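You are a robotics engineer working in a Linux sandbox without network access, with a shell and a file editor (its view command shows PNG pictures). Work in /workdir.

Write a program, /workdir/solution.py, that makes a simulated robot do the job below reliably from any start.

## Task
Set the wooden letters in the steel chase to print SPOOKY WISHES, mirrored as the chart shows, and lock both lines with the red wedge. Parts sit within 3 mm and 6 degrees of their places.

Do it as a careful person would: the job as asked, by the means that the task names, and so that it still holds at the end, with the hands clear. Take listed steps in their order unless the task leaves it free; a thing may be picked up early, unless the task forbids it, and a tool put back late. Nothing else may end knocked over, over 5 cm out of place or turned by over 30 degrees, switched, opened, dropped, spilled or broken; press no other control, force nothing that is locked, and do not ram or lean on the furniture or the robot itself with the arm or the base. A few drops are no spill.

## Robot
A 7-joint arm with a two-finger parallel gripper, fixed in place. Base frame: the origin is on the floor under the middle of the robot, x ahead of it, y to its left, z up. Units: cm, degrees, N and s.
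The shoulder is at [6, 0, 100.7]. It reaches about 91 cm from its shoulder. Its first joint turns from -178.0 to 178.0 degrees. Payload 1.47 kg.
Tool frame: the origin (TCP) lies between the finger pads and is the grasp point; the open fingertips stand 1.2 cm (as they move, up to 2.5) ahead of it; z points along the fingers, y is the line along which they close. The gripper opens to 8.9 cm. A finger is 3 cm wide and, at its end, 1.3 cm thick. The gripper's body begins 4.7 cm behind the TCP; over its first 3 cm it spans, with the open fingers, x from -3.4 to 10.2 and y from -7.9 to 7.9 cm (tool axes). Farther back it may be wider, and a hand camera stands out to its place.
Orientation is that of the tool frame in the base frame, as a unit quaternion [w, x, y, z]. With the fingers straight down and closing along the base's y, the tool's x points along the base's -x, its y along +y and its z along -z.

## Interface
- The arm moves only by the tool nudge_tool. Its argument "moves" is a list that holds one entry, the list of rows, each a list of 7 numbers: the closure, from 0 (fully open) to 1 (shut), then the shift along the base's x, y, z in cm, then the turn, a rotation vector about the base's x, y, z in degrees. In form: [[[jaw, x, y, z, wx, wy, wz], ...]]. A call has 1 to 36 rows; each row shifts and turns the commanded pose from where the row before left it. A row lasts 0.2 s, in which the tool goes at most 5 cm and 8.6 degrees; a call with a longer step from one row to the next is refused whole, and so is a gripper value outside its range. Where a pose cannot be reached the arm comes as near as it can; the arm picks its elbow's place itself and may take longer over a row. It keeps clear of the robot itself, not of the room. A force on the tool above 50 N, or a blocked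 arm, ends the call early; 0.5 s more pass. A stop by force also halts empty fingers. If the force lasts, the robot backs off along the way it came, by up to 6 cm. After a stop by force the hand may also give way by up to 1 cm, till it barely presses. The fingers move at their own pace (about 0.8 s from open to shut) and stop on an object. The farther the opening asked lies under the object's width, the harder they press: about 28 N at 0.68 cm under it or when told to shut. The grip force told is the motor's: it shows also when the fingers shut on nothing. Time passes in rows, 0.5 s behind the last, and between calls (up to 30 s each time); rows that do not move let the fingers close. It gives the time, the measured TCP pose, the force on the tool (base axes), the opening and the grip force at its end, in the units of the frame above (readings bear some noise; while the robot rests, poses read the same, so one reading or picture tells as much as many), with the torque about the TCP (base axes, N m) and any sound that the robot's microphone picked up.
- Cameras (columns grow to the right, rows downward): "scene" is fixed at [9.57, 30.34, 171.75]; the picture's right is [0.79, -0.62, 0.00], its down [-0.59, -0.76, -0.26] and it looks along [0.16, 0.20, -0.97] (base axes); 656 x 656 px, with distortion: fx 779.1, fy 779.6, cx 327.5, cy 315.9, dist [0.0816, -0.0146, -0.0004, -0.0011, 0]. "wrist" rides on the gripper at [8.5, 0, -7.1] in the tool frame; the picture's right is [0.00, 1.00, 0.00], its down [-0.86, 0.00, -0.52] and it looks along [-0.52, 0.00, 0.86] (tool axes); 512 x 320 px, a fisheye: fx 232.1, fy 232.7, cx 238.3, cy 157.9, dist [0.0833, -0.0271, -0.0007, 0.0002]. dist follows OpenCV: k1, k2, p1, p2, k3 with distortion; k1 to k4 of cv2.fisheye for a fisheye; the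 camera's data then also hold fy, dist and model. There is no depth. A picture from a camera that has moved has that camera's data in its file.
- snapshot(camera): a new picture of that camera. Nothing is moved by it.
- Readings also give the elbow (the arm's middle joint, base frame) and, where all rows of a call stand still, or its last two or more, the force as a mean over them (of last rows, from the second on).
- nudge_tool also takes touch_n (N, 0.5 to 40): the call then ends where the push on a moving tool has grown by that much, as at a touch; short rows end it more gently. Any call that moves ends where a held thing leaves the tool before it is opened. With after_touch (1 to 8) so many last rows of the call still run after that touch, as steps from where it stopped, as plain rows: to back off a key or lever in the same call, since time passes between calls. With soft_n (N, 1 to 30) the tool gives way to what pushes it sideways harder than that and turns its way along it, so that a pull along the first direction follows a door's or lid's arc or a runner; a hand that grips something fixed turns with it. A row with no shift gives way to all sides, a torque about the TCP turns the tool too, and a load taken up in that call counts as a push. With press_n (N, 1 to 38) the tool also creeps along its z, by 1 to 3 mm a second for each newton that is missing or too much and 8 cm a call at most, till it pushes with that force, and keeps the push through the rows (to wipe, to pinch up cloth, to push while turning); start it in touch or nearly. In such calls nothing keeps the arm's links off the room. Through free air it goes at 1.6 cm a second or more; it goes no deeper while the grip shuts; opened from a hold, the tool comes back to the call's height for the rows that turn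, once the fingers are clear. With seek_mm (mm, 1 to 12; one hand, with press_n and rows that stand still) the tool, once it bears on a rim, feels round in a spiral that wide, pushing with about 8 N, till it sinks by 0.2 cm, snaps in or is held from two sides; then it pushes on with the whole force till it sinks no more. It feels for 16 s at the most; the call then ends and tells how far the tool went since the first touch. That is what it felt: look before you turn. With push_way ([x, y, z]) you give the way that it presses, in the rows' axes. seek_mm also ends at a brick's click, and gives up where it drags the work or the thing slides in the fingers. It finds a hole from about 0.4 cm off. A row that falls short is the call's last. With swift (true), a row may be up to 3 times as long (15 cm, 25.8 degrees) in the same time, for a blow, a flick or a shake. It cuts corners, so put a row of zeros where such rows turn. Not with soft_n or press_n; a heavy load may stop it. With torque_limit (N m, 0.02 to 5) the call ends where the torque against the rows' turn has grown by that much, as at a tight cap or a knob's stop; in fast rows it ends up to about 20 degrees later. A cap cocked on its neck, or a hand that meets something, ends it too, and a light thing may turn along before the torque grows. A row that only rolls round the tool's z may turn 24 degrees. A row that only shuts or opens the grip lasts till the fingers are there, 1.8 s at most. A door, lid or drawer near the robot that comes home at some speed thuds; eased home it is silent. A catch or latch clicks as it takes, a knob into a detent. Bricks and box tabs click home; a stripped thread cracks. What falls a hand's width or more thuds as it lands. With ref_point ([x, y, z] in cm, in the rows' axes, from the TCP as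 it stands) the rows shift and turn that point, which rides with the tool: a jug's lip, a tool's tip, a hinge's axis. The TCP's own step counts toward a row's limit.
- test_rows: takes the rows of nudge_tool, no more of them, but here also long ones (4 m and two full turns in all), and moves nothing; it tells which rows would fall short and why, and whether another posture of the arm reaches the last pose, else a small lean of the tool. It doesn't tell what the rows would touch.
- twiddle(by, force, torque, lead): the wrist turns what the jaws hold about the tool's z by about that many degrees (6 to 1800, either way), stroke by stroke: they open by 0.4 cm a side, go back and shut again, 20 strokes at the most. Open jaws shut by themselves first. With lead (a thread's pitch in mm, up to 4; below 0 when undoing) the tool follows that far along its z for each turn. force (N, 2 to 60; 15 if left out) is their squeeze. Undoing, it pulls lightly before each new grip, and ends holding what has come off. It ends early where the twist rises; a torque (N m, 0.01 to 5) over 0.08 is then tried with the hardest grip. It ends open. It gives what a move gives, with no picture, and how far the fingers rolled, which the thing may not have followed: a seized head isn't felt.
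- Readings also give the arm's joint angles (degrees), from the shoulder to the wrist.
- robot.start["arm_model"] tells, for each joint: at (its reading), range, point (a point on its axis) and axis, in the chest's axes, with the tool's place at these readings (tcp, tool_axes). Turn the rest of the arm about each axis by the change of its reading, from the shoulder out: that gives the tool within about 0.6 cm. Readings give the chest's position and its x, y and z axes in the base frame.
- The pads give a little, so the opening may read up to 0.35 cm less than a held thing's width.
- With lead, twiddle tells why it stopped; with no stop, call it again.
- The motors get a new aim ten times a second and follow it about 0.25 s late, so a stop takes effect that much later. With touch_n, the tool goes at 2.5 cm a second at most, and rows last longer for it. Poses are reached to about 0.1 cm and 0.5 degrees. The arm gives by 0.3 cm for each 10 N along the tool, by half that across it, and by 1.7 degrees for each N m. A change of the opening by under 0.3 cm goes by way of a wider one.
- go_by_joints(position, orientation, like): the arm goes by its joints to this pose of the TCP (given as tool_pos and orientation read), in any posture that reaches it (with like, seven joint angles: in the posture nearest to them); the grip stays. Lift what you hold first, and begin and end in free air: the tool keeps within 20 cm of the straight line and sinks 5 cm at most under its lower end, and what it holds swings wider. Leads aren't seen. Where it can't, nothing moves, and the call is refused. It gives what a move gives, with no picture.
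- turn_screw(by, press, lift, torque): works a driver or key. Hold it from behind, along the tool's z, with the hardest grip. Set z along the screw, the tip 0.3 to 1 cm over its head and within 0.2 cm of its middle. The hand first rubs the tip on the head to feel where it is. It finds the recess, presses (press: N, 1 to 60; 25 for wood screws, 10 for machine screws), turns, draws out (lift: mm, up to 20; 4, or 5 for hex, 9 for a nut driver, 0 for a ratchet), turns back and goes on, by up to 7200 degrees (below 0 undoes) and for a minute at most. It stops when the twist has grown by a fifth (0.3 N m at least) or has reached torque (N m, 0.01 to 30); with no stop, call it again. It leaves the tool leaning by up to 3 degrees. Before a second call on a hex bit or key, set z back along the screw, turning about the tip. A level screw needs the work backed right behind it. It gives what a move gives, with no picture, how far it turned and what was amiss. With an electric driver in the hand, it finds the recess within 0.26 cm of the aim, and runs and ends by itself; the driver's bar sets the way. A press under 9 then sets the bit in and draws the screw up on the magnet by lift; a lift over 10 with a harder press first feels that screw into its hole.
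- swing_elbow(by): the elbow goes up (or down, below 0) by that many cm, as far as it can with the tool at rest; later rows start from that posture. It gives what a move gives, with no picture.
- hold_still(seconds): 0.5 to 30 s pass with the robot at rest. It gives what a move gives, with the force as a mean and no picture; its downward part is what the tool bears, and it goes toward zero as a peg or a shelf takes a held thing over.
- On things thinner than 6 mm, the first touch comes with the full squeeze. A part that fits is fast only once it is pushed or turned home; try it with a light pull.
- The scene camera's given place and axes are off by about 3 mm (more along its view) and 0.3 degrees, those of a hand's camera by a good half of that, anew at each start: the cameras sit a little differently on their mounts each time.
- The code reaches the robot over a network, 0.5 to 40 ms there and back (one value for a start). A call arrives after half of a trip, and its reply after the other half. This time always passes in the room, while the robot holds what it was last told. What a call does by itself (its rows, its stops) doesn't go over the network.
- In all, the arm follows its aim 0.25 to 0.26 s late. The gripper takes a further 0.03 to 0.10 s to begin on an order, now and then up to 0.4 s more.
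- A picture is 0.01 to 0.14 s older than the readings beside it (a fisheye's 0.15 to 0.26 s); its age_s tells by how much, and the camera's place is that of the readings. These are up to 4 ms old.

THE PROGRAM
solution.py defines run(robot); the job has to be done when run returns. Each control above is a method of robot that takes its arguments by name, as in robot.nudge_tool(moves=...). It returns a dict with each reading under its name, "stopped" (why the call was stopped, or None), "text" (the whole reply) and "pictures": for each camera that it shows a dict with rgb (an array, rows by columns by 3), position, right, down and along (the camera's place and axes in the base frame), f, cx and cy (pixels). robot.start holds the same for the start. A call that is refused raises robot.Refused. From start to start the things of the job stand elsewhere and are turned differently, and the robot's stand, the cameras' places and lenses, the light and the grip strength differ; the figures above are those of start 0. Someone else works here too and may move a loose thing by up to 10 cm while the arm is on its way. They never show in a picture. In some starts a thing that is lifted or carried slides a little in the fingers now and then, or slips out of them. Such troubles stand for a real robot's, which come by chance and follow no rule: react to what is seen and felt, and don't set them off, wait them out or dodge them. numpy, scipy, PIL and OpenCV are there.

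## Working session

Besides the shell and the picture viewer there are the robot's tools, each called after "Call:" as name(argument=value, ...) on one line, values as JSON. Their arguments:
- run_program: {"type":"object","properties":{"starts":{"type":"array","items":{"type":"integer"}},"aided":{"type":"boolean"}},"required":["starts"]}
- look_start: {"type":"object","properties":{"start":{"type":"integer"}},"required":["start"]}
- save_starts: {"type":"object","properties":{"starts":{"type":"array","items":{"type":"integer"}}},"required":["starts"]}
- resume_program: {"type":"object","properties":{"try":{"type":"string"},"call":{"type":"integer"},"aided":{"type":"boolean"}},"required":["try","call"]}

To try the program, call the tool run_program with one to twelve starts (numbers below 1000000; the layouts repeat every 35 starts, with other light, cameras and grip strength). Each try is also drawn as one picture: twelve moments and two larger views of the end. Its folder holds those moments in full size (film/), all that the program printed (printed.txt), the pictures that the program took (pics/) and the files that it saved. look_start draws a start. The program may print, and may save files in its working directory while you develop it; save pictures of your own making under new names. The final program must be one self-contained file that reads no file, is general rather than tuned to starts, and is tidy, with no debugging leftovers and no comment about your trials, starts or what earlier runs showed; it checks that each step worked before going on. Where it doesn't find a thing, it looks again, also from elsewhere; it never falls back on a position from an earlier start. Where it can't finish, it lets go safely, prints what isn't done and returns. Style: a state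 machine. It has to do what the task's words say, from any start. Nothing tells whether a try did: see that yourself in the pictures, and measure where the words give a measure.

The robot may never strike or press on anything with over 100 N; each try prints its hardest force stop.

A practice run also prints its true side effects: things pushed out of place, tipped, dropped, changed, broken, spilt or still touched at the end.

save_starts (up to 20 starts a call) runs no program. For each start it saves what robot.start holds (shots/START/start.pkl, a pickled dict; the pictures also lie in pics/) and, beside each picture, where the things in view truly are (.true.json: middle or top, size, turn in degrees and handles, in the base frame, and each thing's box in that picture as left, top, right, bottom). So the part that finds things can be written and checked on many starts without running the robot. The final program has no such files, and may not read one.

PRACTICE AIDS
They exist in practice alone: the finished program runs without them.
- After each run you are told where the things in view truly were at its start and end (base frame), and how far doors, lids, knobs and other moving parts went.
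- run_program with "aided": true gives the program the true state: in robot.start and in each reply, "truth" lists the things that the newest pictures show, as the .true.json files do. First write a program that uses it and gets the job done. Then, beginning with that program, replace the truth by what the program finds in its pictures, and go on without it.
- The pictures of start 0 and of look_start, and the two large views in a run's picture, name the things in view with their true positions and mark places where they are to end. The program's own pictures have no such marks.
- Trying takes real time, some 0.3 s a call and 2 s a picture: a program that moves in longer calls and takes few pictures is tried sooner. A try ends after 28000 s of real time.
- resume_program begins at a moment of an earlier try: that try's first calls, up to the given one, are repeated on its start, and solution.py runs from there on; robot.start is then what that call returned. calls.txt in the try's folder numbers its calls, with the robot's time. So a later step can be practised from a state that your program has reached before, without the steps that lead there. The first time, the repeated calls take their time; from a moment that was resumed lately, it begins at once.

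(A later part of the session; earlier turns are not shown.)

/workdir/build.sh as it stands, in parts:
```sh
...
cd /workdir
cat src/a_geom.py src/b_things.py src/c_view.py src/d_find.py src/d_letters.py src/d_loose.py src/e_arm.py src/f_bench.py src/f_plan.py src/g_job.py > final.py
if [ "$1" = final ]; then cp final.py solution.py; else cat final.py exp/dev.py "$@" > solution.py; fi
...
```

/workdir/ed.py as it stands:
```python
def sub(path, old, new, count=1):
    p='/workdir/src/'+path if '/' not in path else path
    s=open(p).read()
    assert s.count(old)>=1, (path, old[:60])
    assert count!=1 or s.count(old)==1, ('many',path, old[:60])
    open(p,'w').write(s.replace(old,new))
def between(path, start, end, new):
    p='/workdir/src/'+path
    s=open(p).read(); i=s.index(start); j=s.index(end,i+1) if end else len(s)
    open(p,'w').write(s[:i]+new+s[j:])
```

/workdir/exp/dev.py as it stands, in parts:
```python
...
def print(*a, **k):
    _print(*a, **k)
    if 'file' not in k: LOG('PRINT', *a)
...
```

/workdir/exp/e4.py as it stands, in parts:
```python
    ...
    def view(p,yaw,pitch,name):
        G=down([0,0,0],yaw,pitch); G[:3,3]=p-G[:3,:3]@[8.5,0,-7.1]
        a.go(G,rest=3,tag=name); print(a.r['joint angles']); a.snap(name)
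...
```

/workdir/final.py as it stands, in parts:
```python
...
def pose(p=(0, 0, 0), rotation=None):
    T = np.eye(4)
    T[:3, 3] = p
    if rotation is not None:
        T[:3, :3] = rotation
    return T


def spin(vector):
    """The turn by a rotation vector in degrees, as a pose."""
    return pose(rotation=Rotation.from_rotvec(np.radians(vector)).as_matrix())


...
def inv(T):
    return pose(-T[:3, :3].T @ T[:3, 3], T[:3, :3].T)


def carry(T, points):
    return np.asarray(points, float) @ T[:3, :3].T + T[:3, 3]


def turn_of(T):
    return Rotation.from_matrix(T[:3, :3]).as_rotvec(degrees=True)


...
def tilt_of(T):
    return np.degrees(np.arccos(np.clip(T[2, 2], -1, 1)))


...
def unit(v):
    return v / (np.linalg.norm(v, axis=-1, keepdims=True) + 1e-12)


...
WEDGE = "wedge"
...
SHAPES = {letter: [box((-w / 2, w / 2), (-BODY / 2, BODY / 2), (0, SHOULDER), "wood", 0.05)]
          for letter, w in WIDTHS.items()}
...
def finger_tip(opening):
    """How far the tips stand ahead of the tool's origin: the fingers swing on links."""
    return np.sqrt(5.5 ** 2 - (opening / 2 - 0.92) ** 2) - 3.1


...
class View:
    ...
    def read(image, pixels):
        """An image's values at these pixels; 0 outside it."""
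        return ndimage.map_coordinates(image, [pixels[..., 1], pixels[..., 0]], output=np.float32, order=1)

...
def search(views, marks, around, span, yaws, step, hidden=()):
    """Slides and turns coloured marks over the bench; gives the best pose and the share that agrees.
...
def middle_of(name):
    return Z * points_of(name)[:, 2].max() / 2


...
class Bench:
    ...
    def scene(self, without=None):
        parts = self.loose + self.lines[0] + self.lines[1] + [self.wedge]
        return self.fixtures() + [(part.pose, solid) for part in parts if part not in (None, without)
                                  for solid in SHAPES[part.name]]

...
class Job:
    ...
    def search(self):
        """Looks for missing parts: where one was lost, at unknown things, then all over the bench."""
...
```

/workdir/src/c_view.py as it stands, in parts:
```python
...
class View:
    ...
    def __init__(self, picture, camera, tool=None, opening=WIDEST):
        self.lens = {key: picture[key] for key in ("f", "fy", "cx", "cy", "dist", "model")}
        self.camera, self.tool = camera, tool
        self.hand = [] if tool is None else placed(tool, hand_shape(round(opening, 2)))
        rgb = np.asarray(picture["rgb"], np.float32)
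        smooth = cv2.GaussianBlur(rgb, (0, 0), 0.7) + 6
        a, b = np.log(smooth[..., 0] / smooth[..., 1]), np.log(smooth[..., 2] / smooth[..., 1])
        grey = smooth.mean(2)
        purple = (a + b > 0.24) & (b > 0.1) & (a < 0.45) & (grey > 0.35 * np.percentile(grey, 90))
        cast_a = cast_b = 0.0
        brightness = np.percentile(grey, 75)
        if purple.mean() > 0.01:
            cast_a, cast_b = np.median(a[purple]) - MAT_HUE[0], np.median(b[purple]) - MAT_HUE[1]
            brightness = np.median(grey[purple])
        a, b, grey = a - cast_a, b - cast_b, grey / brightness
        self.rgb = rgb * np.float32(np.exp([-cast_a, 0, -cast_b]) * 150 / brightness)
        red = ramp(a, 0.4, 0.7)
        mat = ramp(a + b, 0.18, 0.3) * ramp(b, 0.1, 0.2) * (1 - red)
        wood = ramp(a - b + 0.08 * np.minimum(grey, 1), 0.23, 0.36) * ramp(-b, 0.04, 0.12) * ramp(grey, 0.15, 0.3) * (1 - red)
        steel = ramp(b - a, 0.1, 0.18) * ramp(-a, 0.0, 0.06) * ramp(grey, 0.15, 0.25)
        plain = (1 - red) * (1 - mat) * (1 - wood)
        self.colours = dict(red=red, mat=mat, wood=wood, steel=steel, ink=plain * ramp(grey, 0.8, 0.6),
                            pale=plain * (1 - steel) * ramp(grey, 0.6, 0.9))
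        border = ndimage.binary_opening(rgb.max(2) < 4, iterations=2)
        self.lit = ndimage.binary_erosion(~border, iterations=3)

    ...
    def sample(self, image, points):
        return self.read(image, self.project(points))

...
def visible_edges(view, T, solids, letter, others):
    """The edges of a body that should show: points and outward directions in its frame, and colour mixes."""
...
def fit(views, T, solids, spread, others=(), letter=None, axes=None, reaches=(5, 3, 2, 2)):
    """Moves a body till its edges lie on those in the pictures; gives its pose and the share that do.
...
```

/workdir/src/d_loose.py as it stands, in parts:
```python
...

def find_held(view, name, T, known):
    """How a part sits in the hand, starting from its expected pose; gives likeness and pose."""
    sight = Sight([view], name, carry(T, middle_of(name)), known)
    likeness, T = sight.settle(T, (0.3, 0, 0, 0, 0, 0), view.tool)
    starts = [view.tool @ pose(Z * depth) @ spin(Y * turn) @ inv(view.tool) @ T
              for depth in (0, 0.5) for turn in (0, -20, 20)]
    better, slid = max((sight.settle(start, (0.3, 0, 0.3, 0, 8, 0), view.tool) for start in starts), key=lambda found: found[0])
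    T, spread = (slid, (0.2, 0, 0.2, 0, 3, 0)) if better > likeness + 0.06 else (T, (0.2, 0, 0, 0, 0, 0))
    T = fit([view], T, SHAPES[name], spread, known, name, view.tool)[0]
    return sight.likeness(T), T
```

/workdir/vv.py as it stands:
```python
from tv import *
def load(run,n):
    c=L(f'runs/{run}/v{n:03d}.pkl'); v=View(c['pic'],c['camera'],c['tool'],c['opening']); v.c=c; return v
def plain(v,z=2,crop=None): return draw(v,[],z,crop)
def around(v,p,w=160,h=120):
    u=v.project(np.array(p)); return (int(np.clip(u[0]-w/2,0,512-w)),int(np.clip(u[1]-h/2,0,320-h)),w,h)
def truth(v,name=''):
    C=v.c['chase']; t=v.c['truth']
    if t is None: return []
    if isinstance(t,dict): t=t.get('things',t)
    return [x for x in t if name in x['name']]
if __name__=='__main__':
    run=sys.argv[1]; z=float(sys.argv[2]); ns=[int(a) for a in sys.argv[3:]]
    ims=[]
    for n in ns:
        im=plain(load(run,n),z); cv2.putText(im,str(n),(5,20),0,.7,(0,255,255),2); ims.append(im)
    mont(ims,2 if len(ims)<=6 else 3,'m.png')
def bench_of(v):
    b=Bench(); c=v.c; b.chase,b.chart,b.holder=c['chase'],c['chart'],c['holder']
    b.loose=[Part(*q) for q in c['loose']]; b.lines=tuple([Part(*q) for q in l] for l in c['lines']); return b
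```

View /workdir/m.png

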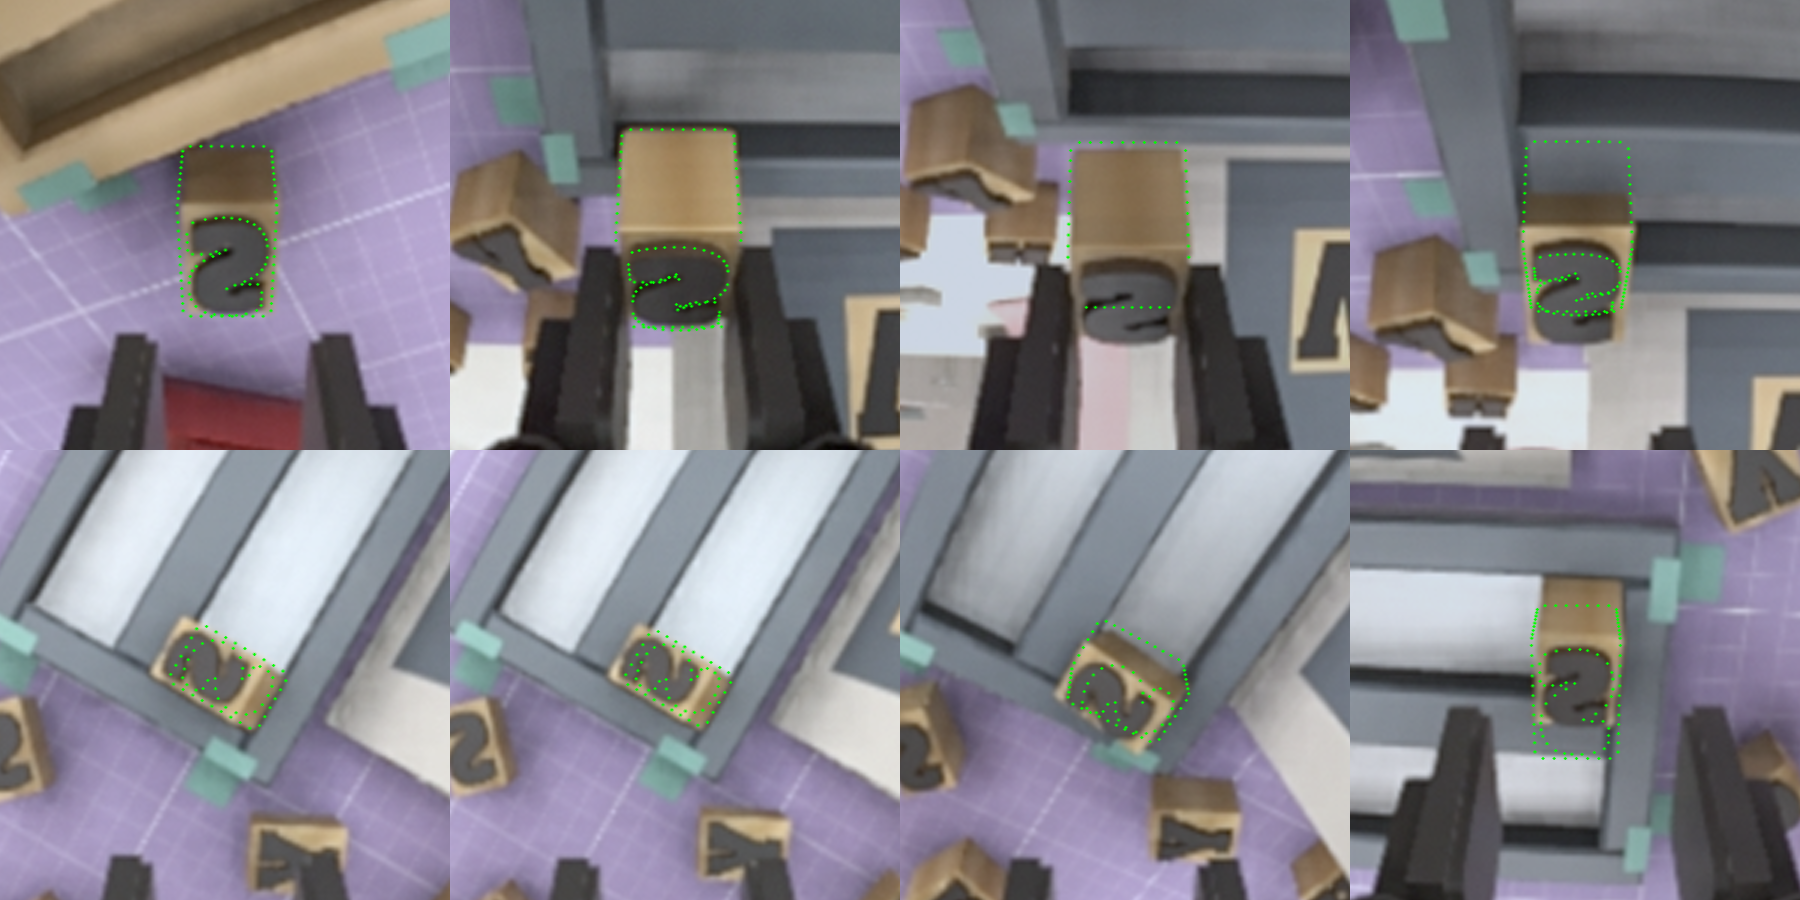

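```bash
cd /workdir && cat > held.py <<'EOF'
from vv import *
import re
def held_views(run):
    """(view number, expected tool pose in the part's frame at the grasp) for every in-hand view"""
    out=[]; lines=open(f'runs/{run}/log.txt').read().split('\n'); G=None; fresh=False
    for i,l in enumerate(lines):
        if l.startswith('GRASP'): fresh=True
        if l.startswith('ALIGN'):
            m=re.search(r'view (\d+)',lines[i+1])
            if m: out.append((int(m.group(1)),fresh)); fresh=False
    return out
def true_of(v,nm,T):
    c=carry(T,middle_of(nm)); t=truth(v,'wedge' if nm==WEDGE else 'letter '+nm.lower())
    t=[x for x in t if np.linalg.norm(x['centre']-c)<2.5]
    return min(t,key=lambda x:np.linalg.norm(x['centre']-c)) if t else None
if __name__=='__main__':
  for run in sys.argv[1:]:
    o=[]
    for n,fresh in held_views(run)[:22]:
        v=load(run,n); (nm,P,_),G,goal,line=v.c['plan']; T=v.tool@inv(G); x=true_of(v,nm,T)
        if x is None: o.append(f'{n}{nm[0]}?'); continue
        d=(x['centre']-carry(T,Z*(2 if nm==WEDGE else 1.15)))@v.tool[:3,:3]
        big=abs(d).max()>.25 or abs(x['tilt']-tilt_of(T))>2.5
        o.append(f"{n}{nm[0]}{'' if fresh else '+'}"+(f"({d[0]:.1f},{d[2]:.1f} t{x['tilt']}/{tilt_of(T):.0f})" if big else ''))
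    print(run,*o)
EOF
python held.py 015_start5 015_start20 015_start32 015_start15; sed -n '/#165 /,/#218 /p' runs/015_start5/log.txt | grep '#' | grep -v view | cut -c1-135 | sed -n 5,22p
```

```text
015_start5 10S 13P 16O 19O 24K 32Y 33Y+(-0.5,0.2 t18/0) 34Y+(-0.4,0.4 t9/0) 36Y 41W 44I 47S(-0.0,0.3 t0/0) 50H 60E 63S 67w 69w
015_start20 10S 13P 16O 19O 24K 28Y 31W 34I 37S 40H 43E 47S 51w 53w
015_start32 10S 13P 16O(-0.3,-0.0 t1/0) 19O 23K 26Y 29W 33I 38S 41H 44E 47S 49S 52w 53w+ 54w+ 55w+ 56w+ 57w+ 58w+ 59w+ 60w+
015_start15 10S 11S+(-0.1,-0.3 t21/0) 66S 67S+ 68S+ 69S+ 70S+ 72S 73S+ 74S+ 75S+ 76S+ 78S 79S+ 80S+ 81S+ 82S+ 84S 85S+ 86S+ 87S+ 88S+
    #175 251s n1  [10.69  9.74  3.83] yaw 66.3 tilt 170 F [ 0. -0.  1.] op 2.05 J [  62   81 -112]  
    #176 253s n5  [10.74  9.79  6.98] yaw 66.3 tilt 170 F [ 0. -1. -0.] op 2.05 J [  62   84 -113]  
    #178 257s n30  [5.28 4.3  8.38] yaw -31.4 tilt 170 F [-1. -1. -0.] op 1.23 J [54 52 -2] stopped in row 16: the held thing left the 
    #179 259s n7  [ 5.42  4.25 11.47] yaw -31.4 tilt 170 F [-1.  0. -0.] op 1.23 J [55 55 -3]  
    #181 284s n1  [ 5.42  4.25 11.47] yaw -31.4 tilt 170 F [1. 0. 0.] op 4.19 J [55 55 -3]  
    #183 291s n29  [41.25  0.7   7.3 ] yaw 167.4 tilt 170 F [ 0.  0. -0.] op 4.19 J [32 40 98]  
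    #187 297s n18  [ 0.71  1.68 15.07] yaw -150.2 tilt 158 F [ 1. -0.  0.] op 4.19 J [ 33  84 121]  
    #190 300s n1  [ 0.72  1.68 15.06] yaw -150.2 tilt 158 F [-0.  0. -0.] op 3.43 J [ 33  84 121]  
    #192 304s n14  [7.62 6.67 7.05] yaw -178.2 tilt 170 F [-0. -0.  0.] op 3.43 J [ 40  53 130]  
    #196 308s n6  [7.64 6.63 7.15] yaw -178.7 tilt 170 F [-0.  0. -0.] op 3.43 J [ 40  53 130]  
    #197 310s n9 5 [7.64 6.59 4.39] yaw -178.7 tilt 170 F [-0.  1.  1.] op 3.43 J [ 38  50 130]  
    #198 312s n1  [7.49 6.48 4.29] yaw -178.6 tilt 170 F [ 0. -1.  4.] op 2.04 J [ 39  50 130]  
    #199 314s n5  [7.63 6.51 7.21] yaw -178.7 tilt 170 F [-0. -0. -0.] op 2.04 J [ 40  53 130]  
    #201 322s n36  [-3.91  1.15  8.91] yaw 58.4 tilt 170 F [-0.  0.  1.] op 2.04 J [ 64  79 -77]  
    #202 324s n9  [-5.54  1.76  7.48] yaw 90.2 tilt 170 F [-0.  0.  0.] op 2.04 J [  67   74 -107]  
    #205 325s n2  [-5.6   1.6   7.71] yaw 90.1 tilt 170 F [-0.  1.  0.] op 2.04 J [  67   74 -106]  
    #206 328s n14 3 [-5.64  1.6   6.01] yaw 90.1 tilt 170 F [ 1. -0.  1.] op 2.04 J [  65   72 -106] stopped in row 11: the force on th
    #207 345s n1  [-5.01  1.51  5.8 ] yaw 88.2 tilt 169 F [-0.  0.  7.] op 1.78 J [  63   70 -103]  
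```

```bash
cd /workdir && python - <<'EOF'
from ed import *
between('d_loose.py','def find_held',None,'''def find_held(view, name, T, known):
    """How a part sits in the hand, starting from its expected pose; gives the pose and how well its edges fit."""
    def shifted(T, x, z):
        return pose(view.tool[:3, :3] @ [x, 0, z]) @ T

    def best_shift(T, depths):
        points, outward, mixes = visible_edges(view, T, SHAPES[name], name, known)
        P, N = carry(T, points), outward @ T[:3, :3].T * 0.05
        shifts = list(itertools.product(np.arange(-0.7, 0.71, 0.05), depths))
        moved = P + np.array([view.tool[:3, :3] @ [x, 0, z] for x, z in shifts])[:, None]
        inside, outside = (np.stack([view.sample(view.rgb[..., c], moved + side * N) for c in range(3)], -1)
                           for side in (-1, 1))
        contrast = ((outside - inside) * mixes).sum(-1) / (inside.mean(-1) + outside.mean(-1) + 20)
        telling = abs(unit(N) @ view.tool[:3, 1]) < 0.8
        scores = np.clip(contrast[:, telling] / 0.15, -0.5, 1).sum(1) / (telling.sum() + 10)
        return scores.max(), shifted(T, *shifts[scores.argmax()])

    pivot = view.tool @ pose(Z * (finger_tip(view.opening) - 0.5))
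    plain = best_shift(T, [0])
    slid = max((best_shift(pivot @ spin(Y * turn) @ inv(pivot) @ T, np.arange(-0.3, 0.8, 0.1))
                for turn in range(-36, 37, 4)), key=lambda found: found[0])
    return plain, slid


''')
sub('c_view.py','self.camera, self.tool = camera, tool','self.camera, self.tool, self.opening = camera, tool, opening')
EOF
cat > t6.py <<'EOF'
from held import *
rng=np.random.default_rng(0); R=[]
def err(v,T,T2):
    d=(carry(T2,Z)-carry(T,Z))@v.tool[:3,:3]; return d[0],d[2],turn_of(inv(v.tool)@T2@inv(T)@v.tool)[1]
for run in sys.argv[1:]:
    o=[]
    for n,fresh in [h for h in held_views(run) if h[1]][:14]:
        v=load(run,n); (nm,P,_),G,goal,line=v.c['plan']; T=v.tool@inv(G); b=bench_of(v); b.loose=[p for p in b.loose if not np.allclose(p.pose,P)]
        (s0,T0),(s1,T1)=find_held(v,nm,T,b.scene())
        pv=v.tool@pose(Z*1.8); Tp=pose(v.tool[:3,2]*-.3)@pv@spin(Y*rng.choice([-14,14]))@inv(pv)@T0
        (s2,T2),(s3,T3)=find_held(v,nm,Tp,b.scene())
        R.append([s0,s1-s0,*err(v,T0,T1),s2,s3-s2,*err(v,T0,T3),err(v,T,T0)[0]])
        if s1-s0>.1 or s0<.4: o.append('%d%s %.2f+%.2f %s'%(n,nm[0],s0,s1-s0,np.array(R[-1][2:5]).round(1)))
    print(run,*o)
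R=np.array(R); print(np.percentile(R,[0,10,50,90,100],axis=0))
EOF
python t6.py 015_start5 015_start20 015_start32 015_start15 014_start0
```

```text
015_start5 13P 0.51+0.14 [-0.3  0.3 -4. ] 32Y 0.49+0.13 [-0.4  0.4 -4. ] 50H 0.47+0.16 [-0.2  0.2 -4. ] 63S 0.55+0.11 [ 0.2 -0.2 -4. ]
015_start20 10S 0.52+0.13 [ 0.  0. -4.] 16O 0.68+0.11 [-0.2  0.2 -4. ] 19O 0.51+0.13 [-0.4  0.4 -4. ] 40H 0.45+0.11 [-0.3  0.3 -4. ] 43E 0.57+0.11 [-0. -0. -4.] 47S 0.42+0.20 [ 0.4 -0.4 -8. ] 51w 0.58+0.10 [-0.2  0.2  8. ]
015_start32 16O 0.53+0.11 [-0.4  0.3 -4. ] 33I 0.31+0.10 [-0.1  0.  -8. ] 44E 0.57+0.16 [-0.1  0.1 -4. ]
015_start15 10S 0.45+0.10 [ 0.  -0.1 -4. ] 90S 0.52+0.11 [-0.7  0.6 -4. ] 126S 0.25+0.29 [-0.4  0.7 -4. ]
014_start0 13P 0.51+0.14 [ 0.  -0.1 -4. ] 21O 0.52+0.13 [-0.1  0.1 -4. ] 26K 0.43+0.13 [ 0.2 -0.1 -8. ] 29Y 0.51+0.10 [-0.2  0.1 -4. ] 35I 0.41+0.13 [ 1.  -1.2 36. ] 38S 0.49+0.14 [-0.1  0.1 -4. ] 41H 0.40+0.17 [-0.1  0.2 -8. ] 44E 0.57+0.16 [ 0.  -0.1 -4. ] 47S 0.51+0.15 [-0.1 -0.  -8. ]
[[  0.25   0.    -0.65  -1.2   -8.     0.19   0.13  -0.47  -0.52 -10.    -0.35]
 [  0.45   0.01  -0.3   -0.17  -8.     0.27   0.18  -0.28  -0.23  -6.    -0.15]
 [  0.56   0.06  -0.1    0.06  -4.     0.37   0.26  -0.1    0.07  -2.     0.  ]
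 [  0.74   0.14   0.15   0.27   0.     0.53   0.35   0.16   0.26  -1.2    0.2 ]
 [  0.83   0.29   1.02   0.7   36.     0.62   0.45   0.42   0.46  50.     0.4 ]]
```

```bash
cd /workdir && sed -n '/^APPROACH wedge/,/#366 /p' runs/015_start32/log.txt | grep -v 'view\|^[A-Z]\|find_held' | cut -c1-165 | sed -n 1,22p; sed -n '/#440 /,/#474 /p' runs/015_start32/log.txt | grep -v 'view' | cut -c1-165 | head -24
```

```text
    #345 587s n1  [-4.93 -2.56  7.36] yaw 1.2 tilt 178 F [ 0.  0. -0.] op 5.01 J [ -6  53 -65]  
    #347 594s n31  [39.41  1.99  8.32] yaw -179.8 tilt 180 F [-0.  0. -1.] op 5.01 J [-43  60  58]  
  plan wedge [39.55  1.73  0.4 ] yaw -179.8 tilt 0 | G [-0.    0.    4.93] yaw -0.0 tilt 0.0 op 5.0 | goal [-6.17  0.    0.5 ] yaw 0.0 tilt 0 True cpu 1.2
    #351 596s n4  [39.29  1.82  8.18] yaw -179.8 tilt 180 F [0. 0. 0.] op 5.01 J [-44  60  58]  
    #352 598s n9 5 [39.56  1.83  5.3 ] yaw -179.8 tilt 180 F [ 0. -1.  0.] op 5.01 J [-42  57  57]  
    #353 599s n1  [39.55  1.83  5.31] yaw -179.8 tilt 180 F [ 1. -0.  0.] op 3.62 J [-42  57  57]  
    #354 601s n5  [39.53  1.73  8.23] yaw -179.8 tilt 180 F [ 0.  0. -0.] op 3.62 J [-43  60  58]  
    #356 608s n33  [-6.15 -0.08  8.2 ] yaw 0.1 tilt 180 F [ 0.  0. -0.] op 3.62 J [ -7  62 -63]  
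  plan wedge [-6.2   0.08  3.3 ] yaw -0.0 tilt 0 | G [ 0.07 -0.    4.93] yaw -180.0 tilt 0.0 op 0.0 | goal [-6.17  0.    0.5 ] yaw 0.0 tilt 0 True cpu 0.4
    #360 615s n30  [-6.06 -0.01  8.25] yaw -179.6 tilt 180 F [ 0.  1. -0.] op 3.62 J [-38  66 103]  
  plan wedge [-6.01  0.06  3.36] yaw 0.5 tilt 0 | G [-0.07  0.    4.93] yaw 0.0 tilt 0.0 op 0.0 | goal [-6.17 -0.    0.5 ] yaw 0.0 tilt 0 True cpu 0.4
    #364 622s n30  [-6.22  0.15  8.14] yaw -0.1 tilt 180 F [-1. -1. -1.] op 3.62 J [ -6  61 -63]  
  plan wedge [-6.15  0.04  3.23] yaw -0.0 tilt 0 | G [ 0.06 -0.    4.93] yaw -180.0 tilt 0.0 op 0.0 | goal [-6.17 -0.    0.5 ] yaw 0.0 tilt 0 True cpu 0.4
    #366 629s n30  [-6.22  0.05  8.17] yaw -179.8 tilt 180 F [ 0. -1.  1.] op 3.62 J [-38  66 103]  
    #454 909s n1  [-9.86  1.39 12.91] yaw 180.0 tilt 175 F [ 0. -0. -1.] op 5.02 J [-36  73 106]  
    #456 914s n19  [-9.9   3.92  7.64] yaw -92.4 tilt 170 F [-0. -0. -0.] op 5.03 J [-26  55  26]  
  plan wedge [-10.53   0.16   2.44] yaw 80.2 tilt 90 | G [-2.22  0.    3.93] yaw -180.0 tilt 100.0 op 5.0 | goal [14.92 -5.95  0.79] yaw 102.2 tilt 90 False cpu 3.7
    #460 919s n4  [-9.73  4.12  7.6 ] yaw -99.7 tilt 170 F [ 0. -0.  0.] op 5.03 J [-28  57  34]  
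    #461 921s n9 5 [-9.88  3.99  4.58] yaw -99.7 tilt 170 F [ 0. -0.  0.] op 5.03 J [-29  54  33]  
    #462 922s n1  [-9.88  3.98  4.59] yaw -99.7 tilt 170 F [-0.  1.  1.] op 2.85 J [-29  54  33]  
    #463 923s n1  [-9.88  3.98  4.59] yaw -99.7 tilt 170 F [-0. -1.  0.] op 5.04 J [-29  54  33]  
    #464 925s n7  [-9.83  4.1   7.77] yaw -99.7 tilt 170 F [-0.  0. -0.] op 5.04 J [-30  58  33]  
    #440 890s n30  [-5.88  0.09 10.28] yaw -73.6 tilt 176 F [-0. -2. -0.] op 2.83 J [-22  59   4] stopped in row 17: the held thing left the tool; the commanded pose
PRINT bring: the arm was stopped on its way
RECOVER wedge
CHOOSE wedge
  plan wedge [-6.12  0.08  3.34] yaw 0.5 tilt 0 | G [0.19 0.   5.77] yaw 0.0 tilt 3.4 op 0.0 | goal [-6.17  0.    0.5 ] yaw 0.0 tilt 0 True cpu 0.0
SEARCH wedge
    #443 893s n11  [-3.11 -4.75 15.32] yaw -60.2 tilt 158 F [-0. -0.  1.] op 2.83 J [-22  27 -10]  
    #447 896s n7  [-7.59 -2.83 13.6 ] yaw -59.9 tilt 158 F [ 1. -0.  0.] op 2.83 J [-19  28  -8]  
    #451 902s n24  [-9.86  1.39 12.91] yaw 180.0 tilt 175 F [ 0.  0. -0.] op 2.83 J [-36  73 106]  
      find_loose wedge 0.83 [-10.11  -0.15   2.44] yaw 87.7 tilt 90
  loose wedge[-10.   2.]90/0.00 missing []
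CHOOSE wedge
  plan wedge [-10.11  -0.15   2.44] yaw 87.7 tilt 90 | G [-2.22  0.    3.93] yaw -180.0 tilt 100.0 op 5.0 | goal [14.92 -5.95  0.79] yaw 102.2 tilt 90 False cpu 2.4
APPROACH wedge
    #454 909s n1  [-9.86  1.39 12.91] yaw 180.0 tilt 175 F [ 0. -0. -1.] op 5.02 J [-36  73 106]  
    #456 914s n19  [-9.9   3.92  7.64] yaw -92.4 tilt 170 F [-0. -0. -0.] op 5.03 J [-26  55  26]  
  plan wedge [-10.53   0.16   2.44] yaw 80.2 tilt 90 | G [-2.22  0.    3.93] yaw -180.0 tilt 100.0 op 5.0 | goal [14.92 -5.95  0.79] yaw 102.2 tilt 90 False cpu 3.7
GRASP wedge
    #460 919s n4  [-9.73  4.12  7.6 ] yaw -99.7 tilt 170 F [ 0. -0.  0.] op 5.03 J [-28  57  34]  
    #461 921s n9 5 [-9.88  3.99  4.58] yaw -99.7 tilt 170 F [ 0. -0.  0.] op 5.03 J [-29  54  33]  
    #462 922s n1  [-9.88  3.98  4.59] yaw -99.7 tilt 170 F [-0.  1.  1.] op 2.85 J [-29  54  33]  
PRINT grasp: the fingers did not close on wedge
RECOVER wedge
    #463 923s n1  [-9.88  3.98  4.59] yaw -99.7 tilt 170 F [-0. -1.  0.] op 5.04 J [-29  54  33]  
```

```bash
cd /workdir && ls && wc -l src/* && cat build.sh && cat src/a_geom.py src/b_things.py
```

```text
__pycache__
blk0.pkl
build.sh
cam.py
ed.py
exp
f1.py
f2.py
f3.py
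f4.py
f5.py
f6.py
final.py
fitgeo.py
fix010.pkl
g2.py
g3.py
gly0.pkl
gridfit.py
held.py
lay.py
lg.sh
lib0.py
m.png
mkglyph.py
mont.py
mount010.pkl
pics
ref0.pkl
runs
shots
solution.py
src
start0
t.py
t1.py
t2.py
t3.py
t4.py
t5.py
t6.py
tp.pkl
tv.py
v
vv.py
world010.pkl
  157 src/a_geom.py
  152 src/b_things.py
  224 src/c_view.py
   70 src/d_find.py
  101 src/d_letters.py
  130 src/d_loose.py
  141 src/e_arm.py
  101 src/f_bench.py
  263 src/f_plan.py
  384 src/g_job.py
 1723 total
#!/bin/bash
cd /workdir
cat src/a_geom.py src/b_things.py src/c_view.py src/d_find.py src/d_letters.py src/d_loose.py src/e_arm.py src/f_bench.py src/f_plan.py src/g_job.py > final.py
if [ "$1" = final ]; then cp final.py solution.py; else cat final.py exp/dev.py "$@" > solution.py; fi
python -m py_compile solution.py && wc -l final.py
import functools
import heapq
import itertools
from collections import Counter
from dataclasses import dataclass

import cv2
import numpy as np
from scipy import ndimage
from scipy.spatial import ConvexHull
from scipy.spatial.transform import Rotation

# ---------------------------------------------------------------- geometry

X, Y, Z = np.eye(3)


def pose(p=(0, 0, 0), rotation=None):
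    T = np.eye(4)
    T[:3, 3] = p
    if rotation is not None:
        T[:3, :3] = rotation
    return T


def spin(vector):
    """The turn by a rotation vector in degrees, as a pose."""
    return pose(rotation=Rotation.from_rotvec(np.radians(vector)).as_matrix())


def level(p, yaw):
    return pose(p) @ spin(Z * yaw)


def inv(T):
    return pose(-T[:3, :3].T @ T[:3, 3], T[:3, :3].T)


def carry(T, points):
    return np.asarray(points, float) @ T[:3, :3].T + T[:3, 3]


def turn_of(T):
    return Rotation.from_matrix(T[:3, :3]).as_rotvec(degrees=True)


def yaw_of(T):
    """The heading of a pose whose y axis is about level."""
    return np.degrees(np.arctan2(-T[0, 1], T[1, 1]))


def wrap(angle, period=360.0):
    return (angle + period / 2) % period - period / 2


def tilt_of(T):
    return np.degrees(np.arccos(np.clip(T[2, 2], -1, 1)))


def apart(A, B):
    """The distance and the angle between two poses."""
    return np.linalg.norm(A[:3, 3] - B[:3, 3]), np.linalg.norm(turn_of(inv(A) @ B))


def unit(v):
    return v / (np.linalg.norm(v, axis=-1, keepdims=True) + 1e-12)


class Solid:
    """A convex body of one material."""

    def __init__(self, corners, material):
        hull = ConvexHull(corners)
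        self.corners = hull.points[hull.vertices]
        self.planes = np.unique(hull.equations.round(6), axis=0)
        self.material = material

    def entry(self, origin, rays):
        """How far each ray runs before it enters the body (inf: it misses)."""
        speed = rays @ self.planes[:, :3].T
        gap = self.planes[:, :3] @ origin + self.planes[:, 3]
        t = -gap / np.where(abs(speed) < 1e-9, 1e-9, speed)
        inward = speed <= -1e-9
        near = np.where(inward, t, -np.inf).max(-1)
        far = np.where(inward, np.inf, t).min(-1)
        return np.where((near < far) & (far > 0), near, np.inf)

    def surface(self, step):
        """Points about a step apart all over the body."""
        points = []
        for triangle in self.corners[ConvexHull(self.corners).simplices]:
            count = int(np.linalg.norm(triangle - np.roll(triangle, 1, 0), axis=1).max() / step * 1.5) + 1
            points += [np.array([i, j, count - i - j]) @ triangle / count
                       for i in range(count + 1) for j in range(count + 1 - i)]
        cells = np.unique(np.floor(np.array(points) / step), axis=0, return_index=True)[1]
        return np.r_[self.corners, np.array(points)[cells]]

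    def outline(self, eye, step):
        """Points on the silhouette seen from eye, and the outward direction at each."""
        middle = self.corners.mean(0)
        sight = unit(self.corners - eye)
        ahead = unit(sight.mean(0))
        side = unit(np.cross(ahead, np.eye(3)[abs(ahead).argmin()]))
        flat = sight @ np.c_[side, np.cross(ahead, side)] / np.maximum(sight @ ahead, 0.02)[:, None]
        ring = self.corners[cv2.convexHull(flat.astype(np.float32), returnPoints=False).ravel()]
        points, outward = [np.zeros((0, 3))], [np.zeros((0, 3))]
        for a, b in zip(ring, np.roll(ring, -1, 0)):
            count = int(np.linalg.norm(b - a) / step)
            if count:
                normal = unit(np.cross(b - a, a - eye))
                points.append(a + (b - a) * (np.arange(count)[:, None] + 0.5) / count)
                outward.append(np.tile(normal * np.sign(normal @ (a - middle)), (count, 1)))
        return np.concatenate(points), np.concatenate(outward)


def box(xs, ys, zs, material, bevel=0.0):
    corners = np.array(list(itertools.product(xs, ys, zs)), float)
    if bevel:
        inward = bevel * np.sign(corners.mean(0) - corners)
        corners = np.concatenate([corners + inward * (1 - axis) for axis in np.eye(3)])
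    return Solid(corners, material)


def placed(T, solids):
    return [(T, solid) for solid in solids]


def cast(scene, eye, targets):
    """The material and distance of the first solid on the way from eye through each target."""
    rays = unit(targets - eye)
    depth = np.full(len(rays), np.inf)
    material = np.full(len(rays), "", dtype="U8")
    for T, solid in scene:
        t = solid.entry(carry(inv(T), eye), rays @ T[:3, :3])
        material[t < depth] = solid.material
        depth = np.minimum(depth, t)
    return material, depth


class Obstacles:
    """Placed solids on the bench, made ready for many questions of distance."""

    def __init__(self, scene):
        corners = [carry(T, solid.corners) for T, solid in scene]
        self.low = np.reshape([points.min(0) for points in corners], (-1, 3))
        self.high = np.reshape([points.max(0) for points in corners], (-1, 3))
        self.planes = [solid.planes @ inv(T) for T, solid in scene]

    def clearance(self, points, enough=1.5):
        """How far the points stay from the bench and the solids, up to enough; below 0 inside one."""
        low, high = points.min(0), points.max(0)
        least = min(enough, low[2] - BENCH_HEIGHT)
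        for k in np.flatnonzero(((self.low < high + enough) & (self.high > low - enough)).all(1)):
            least = min(least, (points @ self.planes[k][:, :3].T + self.planes[k][:, 3]).max(1).min())
        return least


# ---------------------------------------------------------------- the things on the bench

BENCH_HEIGHT = 75.0

# The chase's frame: x towards the closed end, y towards the upper line, z up from the mat.
BACK = 19.0  # behind this line the desk's own things stand
LINES = ((2.35, "SPOOKY"), (-2.35, "WISHES"))
HALF_LENGTH, HALF_WIDTH, WALL, BAR = 6.99, 3.8, 1.3, 0.9
BED, RIM = 0.5, 1.65
HOLDER_FLOOR = 0.4
WEDGE_PLACE = pose([-6.17, 0, BED])

# A block's frame: at the middle of its foot, x across the letter, y towards its head.
WIDTHS = dict(S=1.8, P=1.96, O=2.12, K=2.27, Y=2.03, W=3.1, I=1.33, H=2.37, E=1.89)
BODY, SHOULDER, TYPE_HIGH = 2.8, 2.15, 2.3
WEDGE = "wedge"
EITHER_WAY = ("O", "I", "H", WEDGE)  # the same after half a turn

# The raised, mirrored letters as seen from above, in hundredths of a cm.
OUTLINES = {
    "S": "-68,98 -51,110 -26,117 2,118 33,115 55,103 69,81 75,51 71,17 55,-7 33,-22 8,-36 -2,-47 "
         "0,-58 9,-61 18,-56 22,-44 73,-44 73,-101 52,-111 27,-116 -1,-118 -31,-113 -56,-98 "
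         "-72,-74 -77,-44 -71,-11 -53,13 -28,29 -3,40 4,49 1,58 -9,60 -18,56 -22,46 -68,46",
    "P": "83,116 83,68 70,68 70,-66 84,-66 84,-116 -16,-116 -16,-66 2,-66 2,-23 -32,-22 -57,-13 "
         "-76,6 -84,31 -84,62 -75,92 -56,110 -27,116 / 2,68 2,19 -7,20 -16,28 -18,45 -16,60 -8,67",
    "O": "25,116 58,107 81,82 90,35 90,-35 81,-82 58,-107 25,-116 -25,-116 -58,-107 -81,-82 "
         "-90,-35 -90,35 -81,82 -58,107 -25,116 / 8,63 16,48 16,-48 8,-63 -8,-63 -16,-48 -16,48 "
         "-8,63",
    "K": "-96,116 -6,116 -6,68 -14,68 21,29 21,68 8,68 8,116 98,116 98,67 85,67 85,-67 97,-67 "
         "97,-118 7,-118 7,-67 18,-67 18,-32 8,-32 -34,-118 -99,-118 -99,-67 -82,-65 -43,24 -84,68 "
         "-96,68",
    "Y": "-87,117 -18,117 -18,68 -22,68 -7,21 8,68 1,68 1,117 86,117 86,69 77,69 32,-37 32,-62 "
         "43,-62 43,-117 -43,-117 -43,-62 -31,-62 -31,-37 -74,69 -87,69",
    "W": "-141,117 -65,117 -65,66 -69,66 -61,-6 -41,117 28,117 48,-6 59,66 50,66 50,117 140,117 "
         "140,66 128,66 93,-117 23,-117 -2,11 -26,-117 -96,-117 -131,66 -141,66",
    "I": "52,116 52,67 38,67 38,-67 52,-67 52,-116 -52,-116 -52,-67 -38,-67 -38,67 -52,67 -52,116",
    "H": "17,20 17,66 5,66 5,116 104,116 104,68 92,68 92,-68 104,-68 104,-116 5,-116 5,-69 17,-69 "
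         "17,-19 -17,-19 -17,-69 -5,-69 -5,-116 -104,-116 -104,-68 -92,-68 -92,68 -104,68 -104,116 "
         "-5,116 -5,66 -17,66 -17,20",
    "E": "-79,116 79,116 79,68 67,68 67,-63 79,-63 79,-117 -79,-117 -79,-21 -26,-21 -26,-63 3,-63 "
         "3,-13 -18,-13 -18,21 3,21 3,69 -26,69 -26,27 -79,27",
}
GLYPHS = {letter: [np.array([pair.split(",") for pair in ring.split()], float) / 100
                   for ring in rings.split("/")] for letter, rings in OUTLINES.items()}


def chase_shape():
    long, wide = HALF_LENGTH + WALL, HALF_WIDTH + WALL
    walls = [((-long, long), (side * HALF_WIDTH, side * wide)) for side in (-1, 1)]
    walls += [((side * HALF_LENGTH, side * long), (-wide, wide)) for side in (-1, 1)]
    walls.append(((-5.17, long), (-BAR, BAR)))
    bed = box((-long + 0.3, long - 0.3), (-wide + 0.3, wide - 0.3), (0, BED), "bed")
    return [bed] + [box(xs, ys, (0, RIM), "steel", 0.09) for xs, ys in walls]


def wedge_shape():
    """The wedge's frame: at the middle of its foot, x across it, y along it."""
    rings = ((0.31, 3.42, 0.0), (0.79, 3.7, 0.8), (0.79, 3.7, 2.2))
    body = [(i * x, j * y, z) for x, y, z in rings for i in (-1, 1) for j in (-1, 1)]
    return [Solid(body, "red"), box((-0.6, 0.6), (-1.8, 1.8), (2.2, 4.0), "red", 0.08)]


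SHAPES = {letter: [box((-w / 2, w / 2), (-BODY / 2, BODY / 2), (0, SHOULDER), "wood", 0.05)]
          for letter, w in WIDTHS.items()}
SHAPES[WEDGE] = wedge_shape()
CHASE = chase_shape()
HOLDER = [box(xs, ys, (0, 1.7), "wood") for side in (-1, 1)
          for xs, ys in (((side * 0.95, side * 1.95), (-4.95, 4.95)), ((-1.95, 1.95), (side * 3.95, side * 4.95)))]
HOLDER.append(box((-1.5, 1.5), (-4.5, 4.5), (0, HOLDER_FLOOR), "wood"))

CHART_FACE = pose([0, -3.65, 0]) @ spin(X * 69)
CHART = [
    Solid([(x, y, z) for x in (-13, 13) for y, z in ((-3.65, 0), (2.6, 16.3), (3, 16.3), (4.5, 0))], "card"),
    Solid(carry(CHART_FACE, list(itertools.product((-10.68, 10.68), (1.4, 14.44), (0, 0.03)))), "slate"),
]


def slots(line):
    """The letters of a line with their places in the chase, from the closed end on."""
    y, word = LINES[line]
    ends = HALF_LENGTH - np.cumsum([WIDTHS[letter] for letter in word])
    return [(letter, pose([end + WIDTHS[letter] / 2, y, BED])) for letter, end in zip(word, ends)]


# ---------------------------------------------------------------- the hand (tool frame)

WIDEST, PAD = 8.9, 1.45
MOUNT = pose([8.48, 0, -7.05]) @ spin(Y * -31.1) @ spin(Z * 90)  # the hand camera's nominal place


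def down(p, yaw, pitch=0.0):
    """A tool pose with the fingers down; a positive pitch raises the camera."""
    return level(p, yaw) @ spin(Y * 180) @ spin(Y * pitch)


def finger_tip(opening):
    """How far the tips stand ahead of the tool's origin: the fingers swing on links."""
    return np.sqrt(5.5 ** 2 - (opening / 2 - 0.92) ** 2) - 3.1


def finger_shape(opening):
    tip = finger_tip(opening)
    profile = ((0, 0.06), (0.2, 0), (0.74, 0), (0, 3.7), (0.92, 3.7))
    return [Solid([(x, side * (opening / 2 + y), tip - back) for x in (-PAD, PAD) for y, back in profile], "finger")
            for side in (-1, 1)]


def plate_shape(opening):
    """The plates that the fingers are screwed to."""
    inner, tip = opening / 2, finger_tip(opening)
    return [box((-0.9, 1.2), (side * (inner + 0.3), side * (inner + 1.7)), (tip - 4, tip - 1.2), "link")
            for side in (-1, 1)]


def link_shape(opening):
    """What carries the fingers, as far as the hand camera sees it."""
    inner, tip = opening / 2, finger_tip(opening)
    solids = [box((-2.6, 2.6), (-5.3, 5.3), (-9, -4.4), "link")]
    for side in (-1, 1):
        profile = ((inner - 0.3, tip - 3.2), (inner + 2.0, tip - 2.7), (inner + 4.0, tip - 5), (inner - 0.3, -5))
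        solids.append(Solid([(x, side * y, z) for x in (-1.8, 1.8) for y, z in profile], "link"))
        solids.append(box((-1, 1), (side * 5, side * 8.3), (-8, -4.7), "link"))
    return solids


@functools.cache
def hand_shape(opening):
    return finger_shape(opening) + plate_shape(opening) + link_shape(opening)


@functools.cache
def wrist_points():
    """Points on the gripper's body, the camera with its bracket, and the wrist."""
    barrel = [(5 * np.cos(a), 5 * np.sin(a), z) for a in np.radians(range(0, 360, 30)) for z in (-12, -30)]
    solids = [box((-3.5, 3.5), (-5.3, 5.3), (-12, -6), "link"), box((-5.4, -3), (-3, 3), (-12.5, -7.5), "link"),
              box((6.8, 10.2), (-1.5, 1.5), (-9.2, -5.3), "link"), box((3, 8), (-1, 1), (-12, -7.5), "link")]
    return np.concatenate([solid.surface(1.2) for solid in solids] + [Solid(barrel, "link").surface(2.0)])


@functools.cache
def hand_points(tenths):
    """Points on the fingers and on the rest of the hand, at an opening in tenths of a cm."""
    opening = tenths / 10
    fingers = np.concatenate([solid.surface(0.3) for solid in finger_shape(opening) + plate_shape(opening)])
    links = np.concatenate([solid.surface(1.0) for solid in link_shape(opening)])
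    return fingers[fingers[:, 2] > finger_tip(opening) - 3], np.r_[links, wrist_points()]


def hand_at(T, opening):
    return [carry(T, points) for points in hand_points(round(opening * 10))]
```

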